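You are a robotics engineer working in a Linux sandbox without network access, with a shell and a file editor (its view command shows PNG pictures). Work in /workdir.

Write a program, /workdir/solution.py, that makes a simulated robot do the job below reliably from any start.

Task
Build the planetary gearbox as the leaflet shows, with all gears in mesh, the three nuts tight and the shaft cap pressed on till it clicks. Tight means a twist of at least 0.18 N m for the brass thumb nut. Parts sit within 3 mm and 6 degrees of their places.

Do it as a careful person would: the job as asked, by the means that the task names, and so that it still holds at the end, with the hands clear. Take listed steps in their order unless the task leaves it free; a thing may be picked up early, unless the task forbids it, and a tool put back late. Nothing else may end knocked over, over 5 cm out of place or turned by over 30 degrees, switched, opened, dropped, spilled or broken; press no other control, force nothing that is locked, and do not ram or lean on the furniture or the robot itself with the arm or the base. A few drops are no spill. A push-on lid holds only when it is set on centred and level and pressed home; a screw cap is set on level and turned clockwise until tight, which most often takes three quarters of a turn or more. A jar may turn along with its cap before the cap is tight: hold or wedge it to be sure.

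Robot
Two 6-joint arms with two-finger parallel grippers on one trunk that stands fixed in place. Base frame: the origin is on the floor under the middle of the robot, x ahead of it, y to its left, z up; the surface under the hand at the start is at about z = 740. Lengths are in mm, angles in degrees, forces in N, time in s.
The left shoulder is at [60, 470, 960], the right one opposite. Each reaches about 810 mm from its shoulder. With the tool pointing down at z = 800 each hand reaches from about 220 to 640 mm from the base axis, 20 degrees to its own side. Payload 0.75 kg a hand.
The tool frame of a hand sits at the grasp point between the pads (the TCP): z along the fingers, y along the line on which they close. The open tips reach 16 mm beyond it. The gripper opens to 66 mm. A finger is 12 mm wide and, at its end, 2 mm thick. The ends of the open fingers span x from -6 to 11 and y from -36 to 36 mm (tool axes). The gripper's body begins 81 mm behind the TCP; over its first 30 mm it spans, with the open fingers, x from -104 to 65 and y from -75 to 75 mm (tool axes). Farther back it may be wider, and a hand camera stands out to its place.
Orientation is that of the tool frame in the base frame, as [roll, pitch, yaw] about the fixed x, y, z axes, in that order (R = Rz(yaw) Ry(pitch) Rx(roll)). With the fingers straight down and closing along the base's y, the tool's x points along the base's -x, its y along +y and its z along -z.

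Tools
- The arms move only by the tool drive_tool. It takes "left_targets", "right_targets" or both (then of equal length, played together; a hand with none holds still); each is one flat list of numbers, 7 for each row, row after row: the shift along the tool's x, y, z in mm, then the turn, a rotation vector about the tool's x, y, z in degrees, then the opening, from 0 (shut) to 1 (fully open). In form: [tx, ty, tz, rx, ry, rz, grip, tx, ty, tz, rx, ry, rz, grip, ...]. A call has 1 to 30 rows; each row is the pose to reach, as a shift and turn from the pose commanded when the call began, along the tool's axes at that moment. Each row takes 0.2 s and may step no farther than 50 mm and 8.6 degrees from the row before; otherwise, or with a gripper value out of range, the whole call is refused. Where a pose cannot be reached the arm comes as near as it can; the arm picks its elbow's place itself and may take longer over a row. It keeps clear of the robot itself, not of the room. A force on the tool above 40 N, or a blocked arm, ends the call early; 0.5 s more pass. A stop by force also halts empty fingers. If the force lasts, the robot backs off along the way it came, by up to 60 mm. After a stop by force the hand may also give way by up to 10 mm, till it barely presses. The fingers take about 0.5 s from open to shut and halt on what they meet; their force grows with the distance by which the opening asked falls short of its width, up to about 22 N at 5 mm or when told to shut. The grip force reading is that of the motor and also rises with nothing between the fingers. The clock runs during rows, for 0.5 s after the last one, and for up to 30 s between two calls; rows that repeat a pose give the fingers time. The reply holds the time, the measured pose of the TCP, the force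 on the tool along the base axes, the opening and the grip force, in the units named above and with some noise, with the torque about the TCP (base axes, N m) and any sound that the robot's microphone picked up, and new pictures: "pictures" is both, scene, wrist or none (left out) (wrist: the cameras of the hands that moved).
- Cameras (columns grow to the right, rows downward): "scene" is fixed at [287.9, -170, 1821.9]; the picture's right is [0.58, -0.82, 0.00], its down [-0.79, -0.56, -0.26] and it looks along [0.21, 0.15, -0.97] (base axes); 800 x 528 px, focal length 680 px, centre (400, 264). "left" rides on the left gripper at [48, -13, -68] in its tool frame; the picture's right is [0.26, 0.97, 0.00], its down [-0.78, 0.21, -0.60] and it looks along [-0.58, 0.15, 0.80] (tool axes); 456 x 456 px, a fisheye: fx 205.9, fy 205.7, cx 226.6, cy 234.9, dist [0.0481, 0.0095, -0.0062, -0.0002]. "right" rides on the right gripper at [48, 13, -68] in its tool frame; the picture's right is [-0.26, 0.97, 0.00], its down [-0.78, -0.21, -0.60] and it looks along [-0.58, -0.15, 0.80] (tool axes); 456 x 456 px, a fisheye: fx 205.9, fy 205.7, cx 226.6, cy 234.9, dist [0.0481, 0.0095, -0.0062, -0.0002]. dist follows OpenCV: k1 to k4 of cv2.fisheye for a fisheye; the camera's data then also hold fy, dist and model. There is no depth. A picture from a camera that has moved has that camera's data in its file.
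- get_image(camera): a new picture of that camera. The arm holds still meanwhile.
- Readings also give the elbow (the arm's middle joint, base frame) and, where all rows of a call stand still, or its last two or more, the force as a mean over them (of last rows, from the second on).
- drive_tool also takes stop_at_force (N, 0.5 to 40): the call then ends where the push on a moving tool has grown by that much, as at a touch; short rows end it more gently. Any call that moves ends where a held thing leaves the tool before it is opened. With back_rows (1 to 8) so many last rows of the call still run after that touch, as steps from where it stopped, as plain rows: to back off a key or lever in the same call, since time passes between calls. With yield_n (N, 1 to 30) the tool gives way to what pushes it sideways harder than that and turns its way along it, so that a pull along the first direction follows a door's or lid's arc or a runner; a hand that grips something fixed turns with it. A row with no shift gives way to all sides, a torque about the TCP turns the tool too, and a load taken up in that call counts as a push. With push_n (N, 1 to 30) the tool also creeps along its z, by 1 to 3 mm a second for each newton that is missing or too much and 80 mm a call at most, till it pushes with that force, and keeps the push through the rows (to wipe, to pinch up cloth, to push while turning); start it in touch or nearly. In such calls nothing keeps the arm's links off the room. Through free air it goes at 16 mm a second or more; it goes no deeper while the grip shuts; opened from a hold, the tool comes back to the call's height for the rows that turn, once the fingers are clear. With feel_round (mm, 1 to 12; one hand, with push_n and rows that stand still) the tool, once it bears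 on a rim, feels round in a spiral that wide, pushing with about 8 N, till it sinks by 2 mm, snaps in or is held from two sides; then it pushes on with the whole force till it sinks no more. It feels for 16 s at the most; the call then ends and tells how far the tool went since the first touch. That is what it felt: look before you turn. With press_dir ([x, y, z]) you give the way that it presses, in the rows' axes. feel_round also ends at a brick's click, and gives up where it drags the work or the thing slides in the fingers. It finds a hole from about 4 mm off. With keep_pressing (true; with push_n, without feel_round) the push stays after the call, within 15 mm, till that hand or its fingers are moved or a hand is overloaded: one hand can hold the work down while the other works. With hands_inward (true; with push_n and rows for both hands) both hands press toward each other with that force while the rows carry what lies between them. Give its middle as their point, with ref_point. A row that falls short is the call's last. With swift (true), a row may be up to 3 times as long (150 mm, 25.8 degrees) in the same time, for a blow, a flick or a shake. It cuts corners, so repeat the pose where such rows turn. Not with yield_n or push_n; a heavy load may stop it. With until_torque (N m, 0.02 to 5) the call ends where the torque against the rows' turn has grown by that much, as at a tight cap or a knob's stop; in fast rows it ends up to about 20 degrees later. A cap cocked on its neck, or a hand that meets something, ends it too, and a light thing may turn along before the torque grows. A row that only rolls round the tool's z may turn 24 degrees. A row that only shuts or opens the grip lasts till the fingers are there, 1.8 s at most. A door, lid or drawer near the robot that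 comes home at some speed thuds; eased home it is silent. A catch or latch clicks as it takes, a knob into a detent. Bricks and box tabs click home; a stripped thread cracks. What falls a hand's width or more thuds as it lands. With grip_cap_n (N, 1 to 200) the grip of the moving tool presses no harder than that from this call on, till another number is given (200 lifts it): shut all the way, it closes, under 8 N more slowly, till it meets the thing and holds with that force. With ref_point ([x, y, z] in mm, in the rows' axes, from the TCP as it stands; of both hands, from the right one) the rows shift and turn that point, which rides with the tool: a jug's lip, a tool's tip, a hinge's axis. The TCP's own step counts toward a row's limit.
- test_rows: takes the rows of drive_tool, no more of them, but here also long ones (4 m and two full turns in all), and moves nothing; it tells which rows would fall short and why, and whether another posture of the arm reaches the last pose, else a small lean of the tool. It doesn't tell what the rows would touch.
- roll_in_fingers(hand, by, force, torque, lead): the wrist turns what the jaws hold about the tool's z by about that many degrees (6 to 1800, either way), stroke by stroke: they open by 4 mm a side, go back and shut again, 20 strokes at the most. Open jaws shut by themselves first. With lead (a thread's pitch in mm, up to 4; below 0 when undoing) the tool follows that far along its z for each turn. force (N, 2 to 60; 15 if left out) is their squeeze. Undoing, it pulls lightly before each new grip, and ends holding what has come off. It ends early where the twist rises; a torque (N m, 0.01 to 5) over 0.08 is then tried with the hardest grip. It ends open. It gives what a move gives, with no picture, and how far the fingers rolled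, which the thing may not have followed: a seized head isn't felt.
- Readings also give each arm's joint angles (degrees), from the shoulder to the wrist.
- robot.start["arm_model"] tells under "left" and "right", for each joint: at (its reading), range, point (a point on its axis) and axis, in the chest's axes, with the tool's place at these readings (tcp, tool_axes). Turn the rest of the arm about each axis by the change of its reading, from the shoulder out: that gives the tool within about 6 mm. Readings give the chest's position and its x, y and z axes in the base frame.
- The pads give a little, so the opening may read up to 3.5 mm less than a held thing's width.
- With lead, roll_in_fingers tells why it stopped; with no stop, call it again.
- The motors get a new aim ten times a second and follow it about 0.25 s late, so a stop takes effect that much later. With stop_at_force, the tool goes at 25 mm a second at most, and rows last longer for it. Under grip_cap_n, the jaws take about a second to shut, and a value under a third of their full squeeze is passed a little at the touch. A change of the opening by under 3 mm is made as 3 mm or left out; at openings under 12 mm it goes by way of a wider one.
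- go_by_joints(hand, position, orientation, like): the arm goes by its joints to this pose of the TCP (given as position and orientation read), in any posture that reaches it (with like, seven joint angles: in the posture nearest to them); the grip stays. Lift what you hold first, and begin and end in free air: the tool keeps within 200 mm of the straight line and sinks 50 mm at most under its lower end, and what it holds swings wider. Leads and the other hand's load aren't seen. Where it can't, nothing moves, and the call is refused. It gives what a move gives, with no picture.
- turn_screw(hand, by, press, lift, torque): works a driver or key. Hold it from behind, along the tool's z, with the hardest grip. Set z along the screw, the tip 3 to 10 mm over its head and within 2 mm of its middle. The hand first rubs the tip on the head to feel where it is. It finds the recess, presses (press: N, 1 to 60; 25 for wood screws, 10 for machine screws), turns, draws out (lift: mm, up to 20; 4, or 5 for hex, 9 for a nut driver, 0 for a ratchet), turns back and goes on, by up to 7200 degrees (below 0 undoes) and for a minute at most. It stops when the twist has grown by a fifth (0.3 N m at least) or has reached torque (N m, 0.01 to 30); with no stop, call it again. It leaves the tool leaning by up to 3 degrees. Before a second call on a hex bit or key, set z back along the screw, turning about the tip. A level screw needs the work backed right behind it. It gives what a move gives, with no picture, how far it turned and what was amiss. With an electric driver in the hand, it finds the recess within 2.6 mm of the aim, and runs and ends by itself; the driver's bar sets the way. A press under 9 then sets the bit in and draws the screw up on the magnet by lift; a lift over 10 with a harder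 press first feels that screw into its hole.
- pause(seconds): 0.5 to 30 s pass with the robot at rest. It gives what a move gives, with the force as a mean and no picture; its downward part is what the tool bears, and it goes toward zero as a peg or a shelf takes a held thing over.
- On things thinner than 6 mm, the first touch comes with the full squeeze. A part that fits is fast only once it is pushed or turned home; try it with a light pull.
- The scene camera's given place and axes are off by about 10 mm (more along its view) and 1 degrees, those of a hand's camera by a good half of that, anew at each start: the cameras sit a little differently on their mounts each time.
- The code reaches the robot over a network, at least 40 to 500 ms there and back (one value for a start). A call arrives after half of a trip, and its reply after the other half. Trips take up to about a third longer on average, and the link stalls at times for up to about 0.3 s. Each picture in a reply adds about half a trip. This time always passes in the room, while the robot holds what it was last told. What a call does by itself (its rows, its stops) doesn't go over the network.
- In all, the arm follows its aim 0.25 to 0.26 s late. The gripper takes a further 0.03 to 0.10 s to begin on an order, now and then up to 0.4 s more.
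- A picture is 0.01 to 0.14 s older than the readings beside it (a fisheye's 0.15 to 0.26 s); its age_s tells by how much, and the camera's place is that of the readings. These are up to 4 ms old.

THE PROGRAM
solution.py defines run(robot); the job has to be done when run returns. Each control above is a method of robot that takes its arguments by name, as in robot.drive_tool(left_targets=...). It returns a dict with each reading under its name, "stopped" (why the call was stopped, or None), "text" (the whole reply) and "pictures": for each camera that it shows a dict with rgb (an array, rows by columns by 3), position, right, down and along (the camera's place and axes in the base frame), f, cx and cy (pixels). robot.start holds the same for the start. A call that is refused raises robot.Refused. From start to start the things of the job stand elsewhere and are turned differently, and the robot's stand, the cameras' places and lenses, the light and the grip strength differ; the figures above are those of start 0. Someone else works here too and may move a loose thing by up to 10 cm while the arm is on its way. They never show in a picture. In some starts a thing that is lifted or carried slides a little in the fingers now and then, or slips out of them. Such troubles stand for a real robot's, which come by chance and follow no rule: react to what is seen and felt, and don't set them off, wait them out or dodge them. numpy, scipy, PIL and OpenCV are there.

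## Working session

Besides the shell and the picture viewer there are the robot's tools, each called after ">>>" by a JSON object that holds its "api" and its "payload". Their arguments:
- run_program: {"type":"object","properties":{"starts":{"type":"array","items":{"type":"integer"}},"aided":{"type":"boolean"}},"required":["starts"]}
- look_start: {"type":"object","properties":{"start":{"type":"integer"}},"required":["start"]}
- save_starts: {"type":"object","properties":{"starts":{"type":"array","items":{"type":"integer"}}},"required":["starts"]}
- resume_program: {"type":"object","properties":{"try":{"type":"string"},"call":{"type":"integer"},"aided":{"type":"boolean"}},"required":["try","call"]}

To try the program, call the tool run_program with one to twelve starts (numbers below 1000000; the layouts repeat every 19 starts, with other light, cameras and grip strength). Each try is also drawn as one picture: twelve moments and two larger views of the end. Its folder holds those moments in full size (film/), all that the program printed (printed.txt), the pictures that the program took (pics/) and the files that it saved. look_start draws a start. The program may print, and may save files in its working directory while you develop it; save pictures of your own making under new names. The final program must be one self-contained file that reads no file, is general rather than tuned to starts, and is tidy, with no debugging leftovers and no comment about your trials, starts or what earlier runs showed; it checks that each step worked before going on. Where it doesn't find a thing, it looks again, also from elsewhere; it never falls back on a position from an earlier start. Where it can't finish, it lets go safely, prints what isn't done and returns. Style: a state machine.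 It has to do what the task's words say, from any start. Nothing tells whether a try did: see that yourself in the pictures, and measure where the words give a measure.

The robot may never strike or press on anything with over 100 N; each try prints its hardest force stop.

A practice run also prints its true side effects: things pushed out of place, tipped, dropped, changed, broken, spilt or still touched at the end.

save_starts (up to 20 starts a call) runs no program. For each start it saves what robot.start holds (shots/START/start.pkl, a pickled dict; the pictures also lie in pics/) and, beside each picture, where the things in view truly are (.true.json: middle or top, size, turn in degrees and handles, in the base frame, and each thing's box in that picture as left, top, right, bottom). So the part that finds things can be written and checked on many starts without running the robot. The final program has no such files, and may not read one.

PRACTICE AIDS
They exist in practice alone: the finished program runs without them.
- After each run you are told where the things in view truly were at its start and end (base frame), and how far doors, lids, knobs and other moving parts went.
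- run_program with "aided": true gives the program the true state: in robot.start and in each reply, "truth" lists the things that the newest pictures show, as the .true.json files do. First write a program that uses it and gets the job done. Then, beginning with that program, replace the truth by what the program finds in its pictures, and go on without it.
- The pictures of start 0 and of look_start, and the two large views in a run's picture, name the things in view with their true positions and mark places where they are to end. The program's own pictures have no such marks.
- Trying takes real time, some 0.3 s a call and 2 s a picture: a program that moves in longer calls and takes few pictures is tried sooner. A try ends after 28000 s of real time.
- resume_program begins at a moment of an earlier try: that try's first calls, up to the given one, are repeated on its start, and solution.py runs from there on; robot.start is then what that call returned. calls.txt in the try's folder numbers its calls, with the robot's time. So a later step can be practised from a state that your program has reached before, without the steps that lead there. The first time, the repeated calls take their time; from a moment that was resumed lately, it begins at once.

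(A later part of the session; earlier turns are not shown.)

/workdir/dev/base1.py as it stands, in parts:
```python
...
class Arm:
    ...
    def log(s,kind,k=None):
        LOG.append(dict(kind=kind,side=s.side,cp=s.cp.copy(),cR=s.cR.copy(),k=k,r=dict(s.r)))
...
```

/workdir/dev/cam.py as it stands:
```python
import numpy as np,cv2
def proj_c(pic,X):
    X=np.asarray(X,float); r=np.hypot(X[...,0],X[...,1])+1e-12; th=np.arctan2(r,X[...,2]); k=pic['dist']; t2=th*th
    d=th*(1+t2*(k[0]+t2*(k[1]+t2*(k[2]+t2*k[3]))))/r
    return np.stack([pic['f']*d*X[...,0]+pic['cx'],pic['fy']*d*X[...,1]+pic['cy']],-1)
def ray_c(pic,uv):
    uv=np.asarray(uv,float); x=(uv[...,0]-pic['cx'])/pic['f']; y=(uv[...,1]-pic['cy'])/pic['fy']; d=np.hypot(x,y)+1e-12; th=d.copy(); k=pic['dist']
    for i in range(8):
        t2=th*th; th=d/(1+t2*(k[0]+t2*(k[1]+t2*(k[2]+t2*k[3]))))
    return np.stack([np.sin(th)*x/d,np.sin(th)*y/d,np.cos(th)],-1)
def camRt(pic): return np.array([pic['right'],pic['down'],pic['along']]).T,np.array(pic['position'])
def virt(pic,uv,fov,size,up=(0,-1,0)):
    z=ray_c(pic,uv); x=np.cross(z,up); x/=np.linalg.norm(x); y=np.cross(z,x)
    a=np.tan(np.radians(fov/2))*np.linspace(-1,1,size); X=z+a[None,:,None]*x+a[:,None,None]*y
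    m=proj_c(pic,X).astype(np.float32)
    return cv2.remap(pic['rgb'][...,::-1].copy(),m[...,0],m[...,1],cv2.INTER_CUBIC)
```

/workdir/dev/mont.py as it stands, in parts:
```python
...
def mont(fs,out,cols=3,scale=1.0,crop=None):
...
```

```bash
cd /workdir; cat dev/armfit.py; cat dev/fing.py; cat dev/d5.py; cat dev/a4.py; cat dev/plot.py
```

```text
import sys; sys.path.insert(0,'dev')
from base1 import *; from cam import *
from scipy.optimize import least_squares
run=sys.argv[1]
L=pickle.load(open(run+'/log.pkl','rb'))
E=[e for e in L if e['kind']=='pic' and e['tag']=='cal']
Rs,ts,good=pickle.load(open(run+'/poses.pkl','rb'))
def frames(side,q):
    R1=rz(q[0]);R2=R1@ry(q[1]);R3=R2@ry(q[2]);R4=R3@rz(q[3]);R5=R4@ry(q[4]);R=R5@rz(q[5])
    S=SH[side];El=S+R2@UP;W=El+R3[:,2]*FORE
    return [np.array([0,0,1.]),R1[:,1],R1[:,1],R3[:,2],R4[:,1],R[:,2]],[S,S,El,W,W,W],R
def grav(side,q):
    ax,pt,R=frames(side,q); S,_,El,W=pt[:4]
    ms=[(0.79,S+(El-S)*.68,1),(0.32,El+(W-El)*.35,2),(0.41,El+(W-El)*.85,3),(0.115,W+R[:,2]*46,4),(0.25,W+R[:,2]*100,5),(0.42,W+R[:,2]*90-R[:,0]*20,5),(0.17,W+R[:,2]*150,5)]
    return np.array([sum(np.cross((c-pt[j])/1000,[0,0,-9.81*m])@ax[j] for m,c,k in ms if k>=j) for j in range(6)])
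for side in ('left','right'):
    I=[i for i in good if E[i]['side']==side]
    Q=[];C=[];D=[]
    for i in I:
        r=E[i]['r']; p=np.array(r[side+'_position']);R=rpy(r[side+'_orientation']); Rc,tc=camRt(E[i]['pic'])
        C.append((R.T@Rc,R.T@(tc-p)))
    Rm=Rot.from_matrix([c[0] for c in C]).mean().as_matrix(); tm=np.mean([c[1] for c in C],0); print(side,Rm.T.round(4),tm,np.std([c[1] for c in C],0))
    for i in I:
        Rc,tc=camRt(E[i]['pic']); R=Rot.from_matrix(Rc@Rm.T).as_matrix(); Q.append(ik(side,tc-R@tm,R)); D.append(Q[-1]-ik(side,E[i]['cp'],E[i]['cR']))
    Q=np.array(Q);G=np.array([grav(side,q) for q in Q])
    def f(x,mode):
        out=[]
        for k,i in enumerate(I):
            q=Q[k]+x[:6]+(x[12:18]*G[k] if mode>0 else 0)+(x[18:24]*np.tanh(G[k]/.05) if mode>1 else 0)
            p,R=fk(side,q); Rc=R@mat(x[6:9])@Rm; tc=p+R@(tm+x[9:12])
            out.append(np.r_[rv(Rs[i]@Rc.T)*2,ts[i]-tc-x[24:27]])
        return np.r_[np.ravel(out),x[:6]*.02,x[6:9]*.3,x[9:12]*.02,x[12:24]*.05,x[24:]*.05]
    for mode in (0,1,2):
        s=least_squares(f,np.zeros(27),args=(mode,),loss='soft_l1'); r=s.fun[:6*len(I)].reshape(-1,6)*[.5,.5,.5,1,1,1]
        print(mode,'rms',r.std(0),'off',s.x[:6],'cam',s.x[6:12],'\n   comp',s.x[12:18],'bl',s.x[18:24],'base',s.x[24:])
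    if side=='left':
        for k,i in enumerate(I): print(i,r[k],Q[k].round(0),G[k][1:])
import sys,pickle; sys.path.insert(0,'dev')
exec(open('src/a_geom.py').read())
from cam import proj_c
from mont import mont
from scipy.optimize import least_squares
np.set_printoptions(precision=2,suppress=True,linewidth=200)
def rpy(o): return Rotation.from_euler('xyz',o,degrees=True).as_matrix()
sets=[]
for s in (0,1,6,14,16,17):
    L=pickle.load(open(f'runs/006_start{s}/log.pkl','rb'))
    for side in ('left','right'):
        E=[e for e in L if e['kind']=='pic' and e['side']==side]
        C=[inverse(pose(e['r'][side+'_position'],rpy(e['r'][side+'_orientation'])))@pose(e['pic']['position'],np.array([e['pic'][k] for k in ('right','down','along')]).T) for e in E]
        M=pose(np.mean([c[:3,3] for c in C],0),Rotation.from_matrix([c[:3,:3] for c in C]).mean().as_matrix())
        g=lambda e:e['pic']['rgb'].astype(np.float32).mean(-1)
        ims=[(65.9,np.median([g(e) for e in E[3:11]],0).astype(np.float32))]+[(e['r'][side+'_finger_gap'],g(e)) for e in E[11:]]
        sets.append(dict(s=s,side=side,M=M,ims=ims,k={a:b for a,b in E[0]['pic'].items() if a!='rgb'}))
        if s<2: print(side,M)
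# lines: A(x,y at z=16; x,y at z=-50) B(z, dz) C(x,y at 16; x,y at -36)
g0=np.array([-2,0,-25,6.5, 16,0, 8,2.3,19,24.])
def pts(g,gap):
    out=[];O=[];T=[];ids=[]
    for sg in (-1,1):
        for k,(a,b,o,n,t0,t1) in enumerate((((g[0],g[1],16),(g[2],g[3],-50),(-1,0,0),24,.04,.95),((-2,g[1],g[4]),(8,g[1],g[4]+g[5]),(0,0,1),6,.22,.78),((g[6],g[7],16),(g[8],g[9],-36),(.5,1,0),24,.05,.9))):
            a=np.array(a,float);b=np.array(b,float);t=np.linspace(t0,t1,n)[:,None]; m=np.array([1,sg,1])
            out.append((a+t*(b-a)+[0,gap/2,0])*m);O.append(np.tile(np.array(o)*m,(n,1)));T.append(np.tile(unit(b-a)*m,(n,1)));ids+=[k]*n
    return np.vstack(out),np.vstack(T),np.vstack(O),np.array(ids)
def pr(S,M,X): return proj_c(S['k'],(X-M[:3,3])@M[:3,:3])
def nrm(S,M,X,T,O):
    uv=pr(S,M,X);t=unit(pr(S,M,X+.1*T)-uv);n=np.c_[t[:,1],-t[:,0]];n*=np.sign(((pr(S,M,X+.1*O)-uv)*n).sum(1))[:,None];return uv,n
def samp(im,uv): return cv2.remap(im,uv[...,0].astype(np.float32),uv[...,1].astype(np.float32),cv2.INTER_LINEAR)
for S in sets:
    X,T,O,ids=pts(g0,65.9);M=S['M'];uv,n=nrm(S,M,X,T,O);im=np.log(cv2.GaussianBlur(S['ims'][0][1],(0,0),2)+10)
    a=np.arange(-22,23,2.);D=np.stack(np.meshgrid(a,a,a),-1).reshape(-1,3)
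    uv=proj_c(S['k'],(X[None]-M[:3,3]-D[:,None])@M[:3,:3])
    sc=(samp(im,uv+4*n)-samp(im,uv-4*n)).mean(1); S['x']=np.r_[0,0,0,D[sc.argmax()]]
g=g0.copy()
for reach in (6,4,3,2,2,2,2):
    obs=[]
    for i,S in enumerate(sets):
        M=nudged(S['M'],S['x'])
        for gap,im in S['ims']:
            X,T,O,ids=pts(g,gap);uv,n=nrm(S,M,X,T,O);s=np.arange(-reach-3,reach+3.1,.25)
            P=samp(im,uv[:,None]+s[None,:,None]*n[:,None]);G=ndimage.gaussian_filter1d(P,4,axis=1,order=1)[:,12:-12]*4;k=G.argmax(1);st=G.max(1)
            ok=(st>6)&(k>0)&(k<G.shape[1]-1)&((ids!=0)|(X[:,1]*np.sign(X[:,1]-M[1,3])>0)&(abs(X[:,1]-M[1,3])>6))
            obs.append((i,gap,ok,(uv+s[12:-12][k][:,None]*n)[ok],n[ok],ids[ok]))
    def f(x):
        x=x.copy();x[0]=-2;x[4]=16;x[5]=0;v=x[10:].reshape(-1,6);v[:,:3]-=v[:,:3].mean(0)
        r=[((pr(sets[i],nudged(sets[i]['M'],x[10+6*i:16+6*i]),pts(x[:10],gap)[0][ok])-t)*n).sum(1) for i,gap,ok,t,n,_ in obs]
        return np.r_[np.concatenate(r),(x[10:].reshape(-1,6)*[.5,.5,.5,.01,.01,.01]).ravel(),(x[0]+2)*10,(x[4]-16)*10]
    s=least_squares(f,np.r_[g,np.ravel([S['x'] for S in sets])],loss='cauchy',f_scale=max(.4,reach/6),max_nfev=6)
    s.x[0]=-2;s.x[4]=16;s.x[5]=0;v=s.x[10:].reshape(-1,6);v[:,:3]-=v[:,:3].mean(0);g=s.x[:10]
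    for i,S in enumerate(sets): S['x']=s.x[10+6*i:16+6*i]
    ids=np.concatenate([o[5] for o in obs]);r=s.fun[:len(ids)]
    print(reach,g,[round(np.median(abs(r[ids==k])),2) for k in range(3)],len(ids))
si=np.concatenate([[o[0]]*len(o[5]) for o in obs])
for i,S in enumerate(sets): print(S['s'],S['side'],S['x'],np.median(abs(r[si==i])).round(2))
ims=[]
for S in (sets[0],sets[3],sets[4]):
    for gap,im in S['ims']:
        o=cv2.cvtColor(cv2.resize((255*(im/255)**.6).astype(np.uint8)[100:420],None,fx=1.4,fy=1.4),8)
        for u in pr(S,nudged(S['M'],S['x']),pts(g,gap)[0]): cv2.circle(o,(int(round(u[0]*1.4+.2)),int(round((u[1]-100)*1.4+.2))),1,(0,0,255),-1)
        ims.append(o)
mont(ims[:6],'v/a.png',3,1)
import sys; sys.path.insert(0,'dev')
from base1 import *; from cam import *; from mont import mont
run='runs/005_start0'
L=pickle.load(open(run+'/log.pkl','rb'))
E=[e for e in L if e['kind']=='pic' and e['tag']=='cal']
Rs,ts,good=pickle.load(open(run+'/poses.pkl','rb'))
masks=pickle.load(open(run+'/match.pkl','rb'))[2]
def plane(i,o,ex,ey,w,h,s,gam=.7):
    a=(np.arange(w)-w/2)*s;b=(np.arange(h)-h/2)*s
    X=np.array(o,float)+a[None,:,None]*np.array(ex,float)+b[:,None,None]*np.array(ey,float)
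    m=proj_c(E[i]['pic'],(X-ts[i])@Rs[i]).astype(np.float32)
    im=cv2.remap(E[i]['pic']['rgb'][...,::-1].copy(),m[...,0],m[...,1],cv2.INTER_CUBIC)
    return (255*(im/255.)**gam).astype(np.uint8)
def side(i,c,w=300,h=400,s=.2,zc=785,step=5):
    d=np.array([c[0],c[1],0])-ts[i]; d[2]=0; d/=np.linalg.norm(d); ex=np.cross(d,[0,0,1])
    im=plane(i,[c[0],c[1],zc],ex,[0,0,-1],w,h,s)
    for z in range(700,900,step):
        y=int(round(h/2-(z-zc)/s)); cv2.line(im,(0,y),(12,y),(0,0,255)); cv2.line(im,(w//2-2,y),(w//2+2,y),(0,0,255)); cv2.putText(im,str(z),(12,y+3),0,.3,(0,0,255))
    for x in range(-50,51,5): cv2.line(im,(int(w/2+x/s),0),(int(w/2+x/s),6+4*(x%10==0)),(0,0,255))
    cv2.putText(im,'%d el%d'%(i,np.degrees(np.arctan2(ts[i][2]-zc,np.hypot(*(ts[i][:2]-c[:2]))))),(w-70,h-5),0,.4,(0,255,255))
    return im
def top(i,c,w=600,s=.35,step=10):
    im=plane(i,c,[1,0,0],[0,-1,0],w,w,s)
    for x in range(-100,101,step):
        for y in range(-100,101,step): cv2.circle(im,(int(round(w/2+x/s)),int(round(w/2+y/s))),1 if x or y else 2,(0,0,255),-1)
    cv2.putText(im,str(i),(5,15),0,.5,(0,255,255))
    return im
import sys; sys.path.insert(0,'dev')
from base1 import *; from mont import mont
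L=pickle.load(open(sys.argv[1]+'/log.pkl','rb'))
P=[e for e in L if e['kind']=='pic']
ims=[]
for i in map(int,sys.argv[4:]):
    im=P[i]['pic']['rgb'][...,::-1].copy(); cv2.putText(im,str(i),(5,20),0,.6,(0,0,255),1); ims.append(im)
mont(ims,'v/a.png',int(sys.argv[2]),float(sys.argv[3]))
import cv2,numpy as np
COL=[(200,0,0),(0,0,220),(0,150,0),(0,140,200),(150,0,150),(120,120,0),(0,0,0)]
def plot(series,w=600,h=260,title='',lines=True,ylim=None):
    im=np.full((h,w,3),255,np.uint8)
    series=[(np.arange(len(s)),np.array(s,float)) if not isinstance(s,tuple) else (np.array(s[0],float),np.array(s[1],float)) for s in series]
    X=np.concatenate([s[0] for s in series]);Y=np.concatenate([s[1] for s in series])
    x0,x1,y0,y1=np.nanmin(X),np.nanmax(X),np.nanmin(Y),np.nanmax(Y)
    if ylim: y0,y1=ylim
    f=lambda x,y:(int(45+(x-x0)/(x1-x0+1e-9)*(w-55)),int(h-20-(y-y0)/(y1-y0+1e-9)*(h-35)))
    for t in np.linspace(0,1,5):
        y=y0+t*(y1-y0);cv2.line(im,f(x0,y),f(x1,y),(220,220,220));cv2.putText(im,'%.2f'%y,(0,f(x0,y)[1]+4),0,.35,(0,0,0))
        x=x0+t*(x1-x0);cv2.line(im,f(x,y0),f(x,y1),(220,220,220));cv2.putText(im,'%.1f'%x,(f(x,y0)[0]-15,h-5),0,.35,(0,0,0))
    for k,(x,y) in enumerate(series):
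        P=[f(a,b) for a,b in zip(x,y) if np.isfinite(b)]
        for p in P: cv2.circle(im,p,1 if lines else 2,COL[k%7],-1)
        if lines: cv2.polylines(im,[np.array(P)],False,COL[k%7])
    cv2.putText(im,title,(50,12),0,.45,(0,0,0))
    return im
def grid(ims,cols,out):
    ims=list(ims)
    while len(ims)%cols: ims.append(ims[0]*0+255)
    cv2.imwrite(out,np.vstack([np.hstack(ims[i:i+cols]) for i in range(0,len(ims),cols)]))
```

View /workdir/start0/pics/000_scene.png

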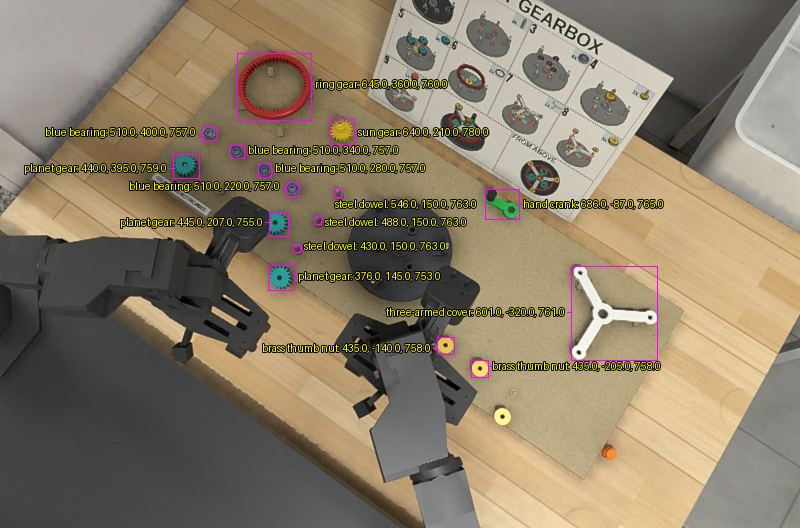

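```bash
cd /workdir; ls shots/0 shots/0/pics; python3 -c "
import json,glob
d=json.load(open(glob.glob('shots/0/pics/*scene.true.json')[0]))
th=d['things'] if isinstance(d,dict) else d
print(d.keys() if isinstance(d,dict) else '', th[0]); print(th[-1])
for s in range(19):
    seen={}
    for f in glob.glob(f'shots/{s}/pics/*.true.json'):
        d=json.load(open(f)); th=d['things'] if isinstance(d,dict) else d
        for t in th: seen[(t['name'],tuple(t['centre']))]=t
    out={}
    for (n,c),t in sorted(seen.items()):
        out.setdefault(n.split()[-1] if 'gear' not in n else n.split()[0],[]).append('%d,%d,%d'%(c[0],c[1],c[2]-700))
    print(s,' | '.join(k+' '+' '.join(v) for k,v in out.items()))
"
```

```text
shots/0:
pics
start.pkl

shots/0/pics:
000_left.json
000_left.png
000_left.true.json
000_right.json
000_right.png
000_right.true.json
000_scene.json
000_scene.png
000_scene.true.json
dict_keys(['time_s', 'things']) {'name': 'steel dowel', 'centre': [430.0, 150.0, 763.0], 'size': [8.0, 8.0, 30.0], 'yaw': -90.0, 'tilt': 0, 'foot_top_z': [748.0, 778.0], 'box': [293, 244, 300, 252]}
{'name': 'brass thumb nut', 'centre': [435.0, -205.0, 758.0], 'size': [26.0, 26.0, 14.0], 'yaw': -90.0, 'tilt': 0, 'foot_top_z': [751.0, 765.0], 'box': [471, 360, 488, 377]}
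0 bearing 510,220,57 510,280,57 510,340,57 510,400,57 | nut 435,-205,58 435,-140,58 | crank 686,-87,65 | planet 376,145,53 440,395,59 445,207,55 | ring 645,360,60 | dowel 430,150,63 488,150,63 546,150,63 | sun 640,210,80 | cover 601,-320,61
1 bearing 560,220,57 560,280,57 560,340,57 560,400,57 | nut 485,-205,58 485,-140,58 | crank 685,-158,65 | planet 416,164,51 490,320,59 490,395,59 | ring 753,345,57 | dowel 480,150,63 538,150,63 596,150,63 | sun 690,210,80 | cover 651,-320,61
2 bearing 510,220,57 510,280,57 510,340,57 510,400,57 | nut 435,-205,58 435,-140,58 | crank 681,-61,65 | planet 333,127,47 440,320,59 440,395,59 | ring 712,366,55 | dowel 430,150,63 488,150,63 546,150,63 | sun 640,210,80 | cover 601,-320,61
3 bearing 510,220,57 510,280,57 510,340,57 510,400,57 | nut 343,-356,47 435,-205,58 435,-140,58 | crank 635,-159,65 | planet 335,147,47 440,395,59 456,281,55 | ring 657,432,55 | dowel 430,150,63 546,150,63 | sun 640,210,80 | cover 601,-320,61
4 bearing 560,220,57 560,280,57 560,340,57 560,400,57 | nut 485,-205,58 485,-140,58 | crank 685,-159,65 | planet 384,209,47 490,395,59 504,201,55 | ring 701,370,59 | dowel 480,150,63 538,150,63 596,150,63 | sun 690,210,80 | cover 651,-320,61
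5 bearing 510,320,57 510,380,57 510,440,57 510,500,57 | nut 359,-144,47 435,-105,58 | crank 635,-58,65 | planet 348,281,47 435,302,55 440,495,59 | ring 707,452,56 | dowel 430,250,63 488,250,63 546,250,63 | sun 640,310,80 | cover 601,-220,61
6 bearing 560,170,57 560,230,57 560,290,57 560,350,57 | nut 485,-255,58 485,-190,58 | crank 685,-209,65 | planet 425,136,52 436,60,55 490,270,59 | ring 756,325,55 | dowel 480,100,63 538,100,63 596,100,63 | sun 690,160,80 | cover 651,-370,61
7 bearing 510,320,57 510,380,57 510,440,57 510,500,57 | nut 386,-148,55 435,-105,58 | crank 676,91,65 | planet 372,253,52 440,420,59 440,495,59 | ring 692,479,55 | dowel 430,250,63 488,250,63 546,250,63 | sun 640,310,80 | cover 601,-220,61
8 bearing 510,220,57 510,280,57 510,340,57 510,400,57 | nut 435,-205,58 435,-140,58 | crank 695,-106,65 | planet 360,152,47 440,245,59 440,395,59 | ring 697,341,57 | dowel 430,150,63 488,150,63 546,150,63 | sun 640,210,80 | cover 601,-320,61
9 bearing 510,220,57 510,280,57 510,340,57 510,400,57 | nut 435,-205,58 435,-140,58 | crank 635,-158,65 | planet 345,167,47 440,320,59 440,395,59 | ring 624,368,60 | dowel 430,150,63 488,150,63 546,150,63 | sun 640,210,80 | cover 601,-320,61
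10 bearing 510,220,57 510,280,57 510,340,57 510,400,57 | nut 435,-205,58 435,-140,58 | crank 635,-158,65 | planet 346,174,47 449,360,55 461,292,55 | ring 686,403,55 | dowel 430,150,63 488,150,63 546,150,63 | sun 640,210,80 | cover 601,-320,61
11 bearing 510,320,57 510,380,57 510,440,57 510,500,57 | nut 435,-149,55 435,-105,58 | crank 635,-58,65 | planet 351,251,47 440,420,59 440,495,59 | ring 695,462,57 | dowel 430,250,63 488,250,63 670,164,63 | sun 640,310,80 | cover 601,-220,61
12 bearing 510,220,57 510,280,57 510,340,57 510,400,57 | nut 371,-248,47 435,-205,58 | crank 635,-159,65 | planet 357,110,47 376,188,52 464,412,55 | ring 644,410,58 | dowel 430,150,63 488,150,63 546,150,63 | sun 640,210,80 | cover 601,-320,61
13 bearing 510,220,57 510,280,57 510,340,57 510,400,57 | nut 435,-205,58 435,-140,58 | crank 635,-159,65 | planet 333,193,47 416,194,55 440,395,59 | ring 657,318,58 | dowel 430,150,63 488,150,63 546,150,63 | sun 640,210,80 | cover 601,-320,61
14 bearing 510,320,57 510,380,57 510,440,57 510,500,57 | nut 367,-144,47 432,-145,55 | crank 635,-59,65 | planet 377,209,53 379,290,53 440,495,59 | ring 697,431,57 | dowel 430,250,63 488,250,63 682,151,63 | sun 640,310,80 | cover 601,-220,61
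15 bearing 510,220,57 510,280,57 510,340,57 510,400,57 | nut 376,-247,49 435,-140,58 | crank 635,-159,65 | planet 376,167,53 440,395,59 457,218,55 | ring 703,341,57 | dowel 430,150,63 488,150,63 546,150,63 | sun 640,210,80 | cover 601,-320,61
16 bearing 510,320,57 510,380,57 510,440,57 510,500,57 | nut 435,-105,58 435,-40,58 | crank 635,-59,65 | planet 362,239,47 440,420,59 440,495,59 | ring 646,430,60 | dowel 430,250,63 488,250,63 668,149,63 | sun 640,310,80 | cover 601,-220,61
17 bearing 510,220,57 510,280,57 510,340,57 510,400,57 | nut 377,-249,51 435,-205,58 | crank 683,-89,65 | planet 339,178,47 436,194,55 440,320,59 | ring 698,342,57 | dowel 430,150,63 488,150,63 546,150,63 | sun 640,210,80 | cover 601,-320,61
18 bearing 510,220,57 510,280,57 510,340,57 510,400,57 | nut 435,-205,58 435,-140,58 | crank 701,-109,65 | planet 336,163,47 440,245,59 440,320,59 | ring 701,361,56 | dowel 430,150,63 488,150,63 546,150,63 | sun 640,210,80 | cover 601,-320,61
```

```bash
cd /workdir; python3 dev/a4.py runs/006_start0 4 0.85 0 1 3 4 5 6 7 8 9 10 16 17
```

```text
(no output)
```

View /workdir/v/a.png

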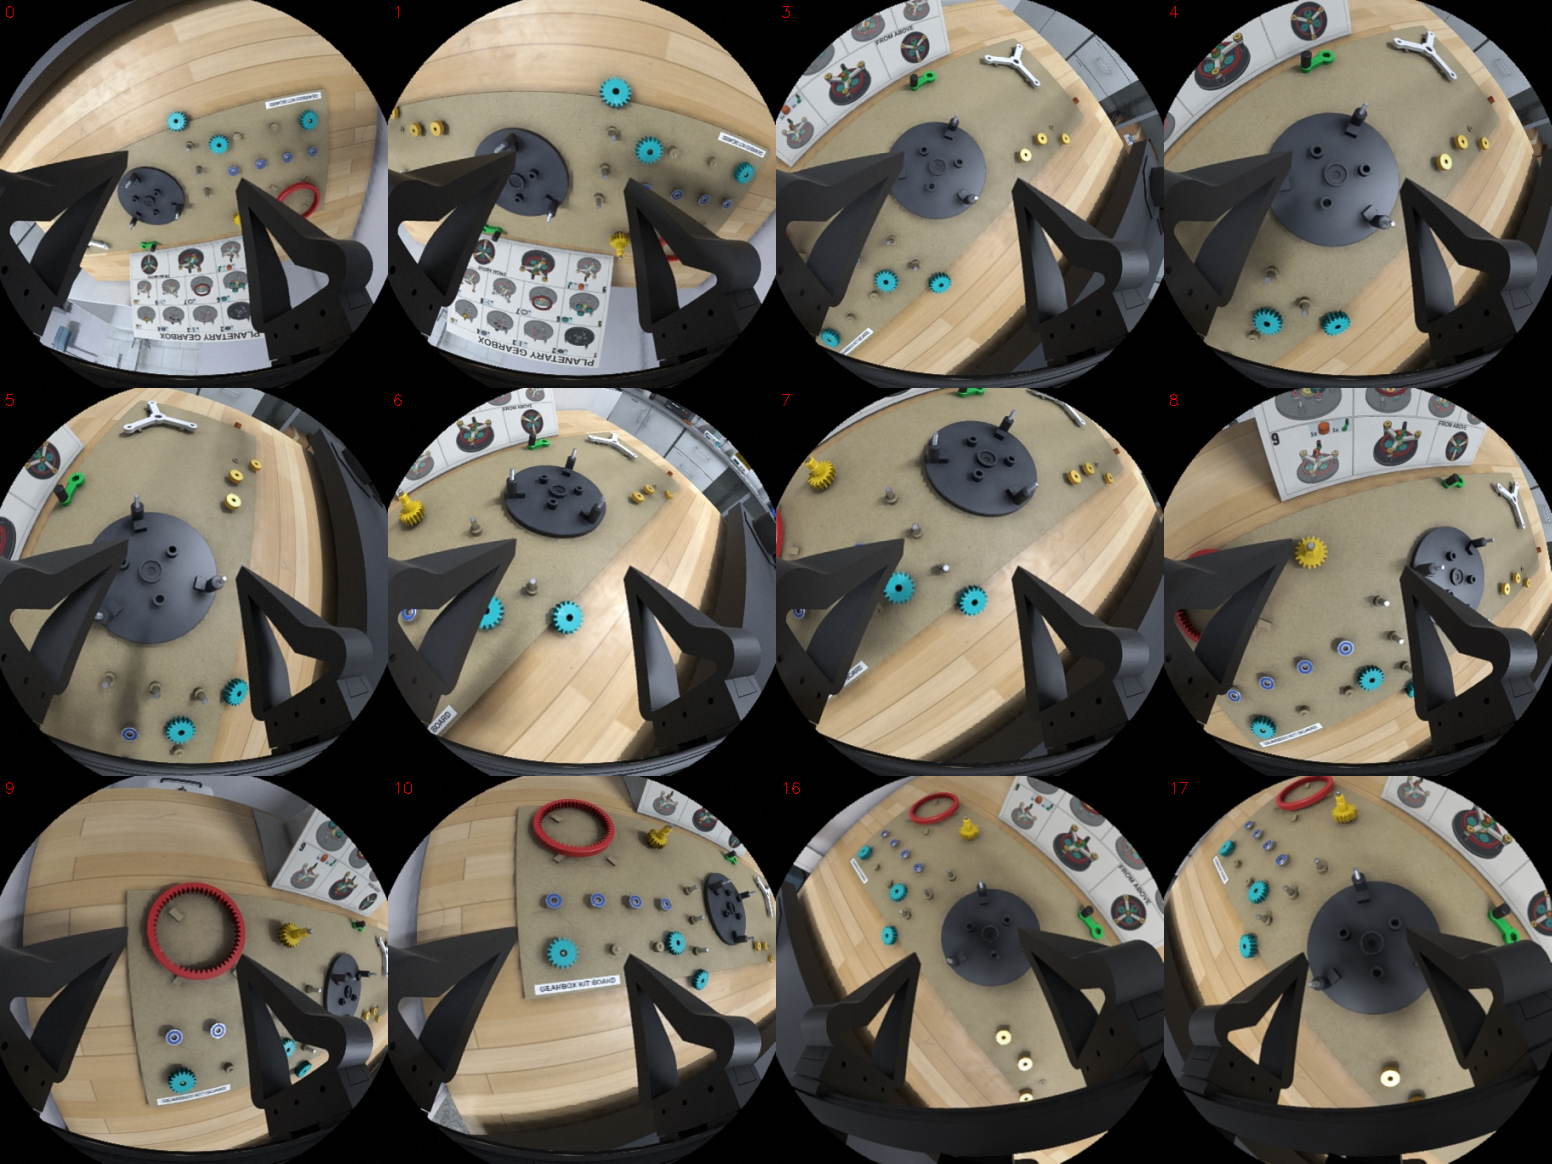

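```bash
cd /workdir; cat > dev/z1.py <<'E'
import sys; sys.path.insert(0,'dev')
from base1 import *; from mont import mont
ims=[]
for s,i in ((0,4),(1,17),(6,4),(14,17),(16,4),(17,17)):
    L=pickle.load(open(f'runs/006_start{s}/log.pkl','rb'))
    P=[e for e in L if e['kind']=='pic']
    im=P[i]['pic']['rgb'][...,::-1]
    g=cv2.blur(im.mean(-1),(100,100)); g[:, :130]=255; g[:,330:]=255; g[:110]=255; g[300:]=255
    y,x=np.unravel_index(g.argmin(),g.shape)
    x=220;y=190
    ims.append((255*(im[y-110:y+110,x-110:x+110]/255.)**.6).astype(np.uint8))
mont(ims,'v/a.png',3,2.4)
E
python3 dev/z1.py
```

```text
(no output)
```

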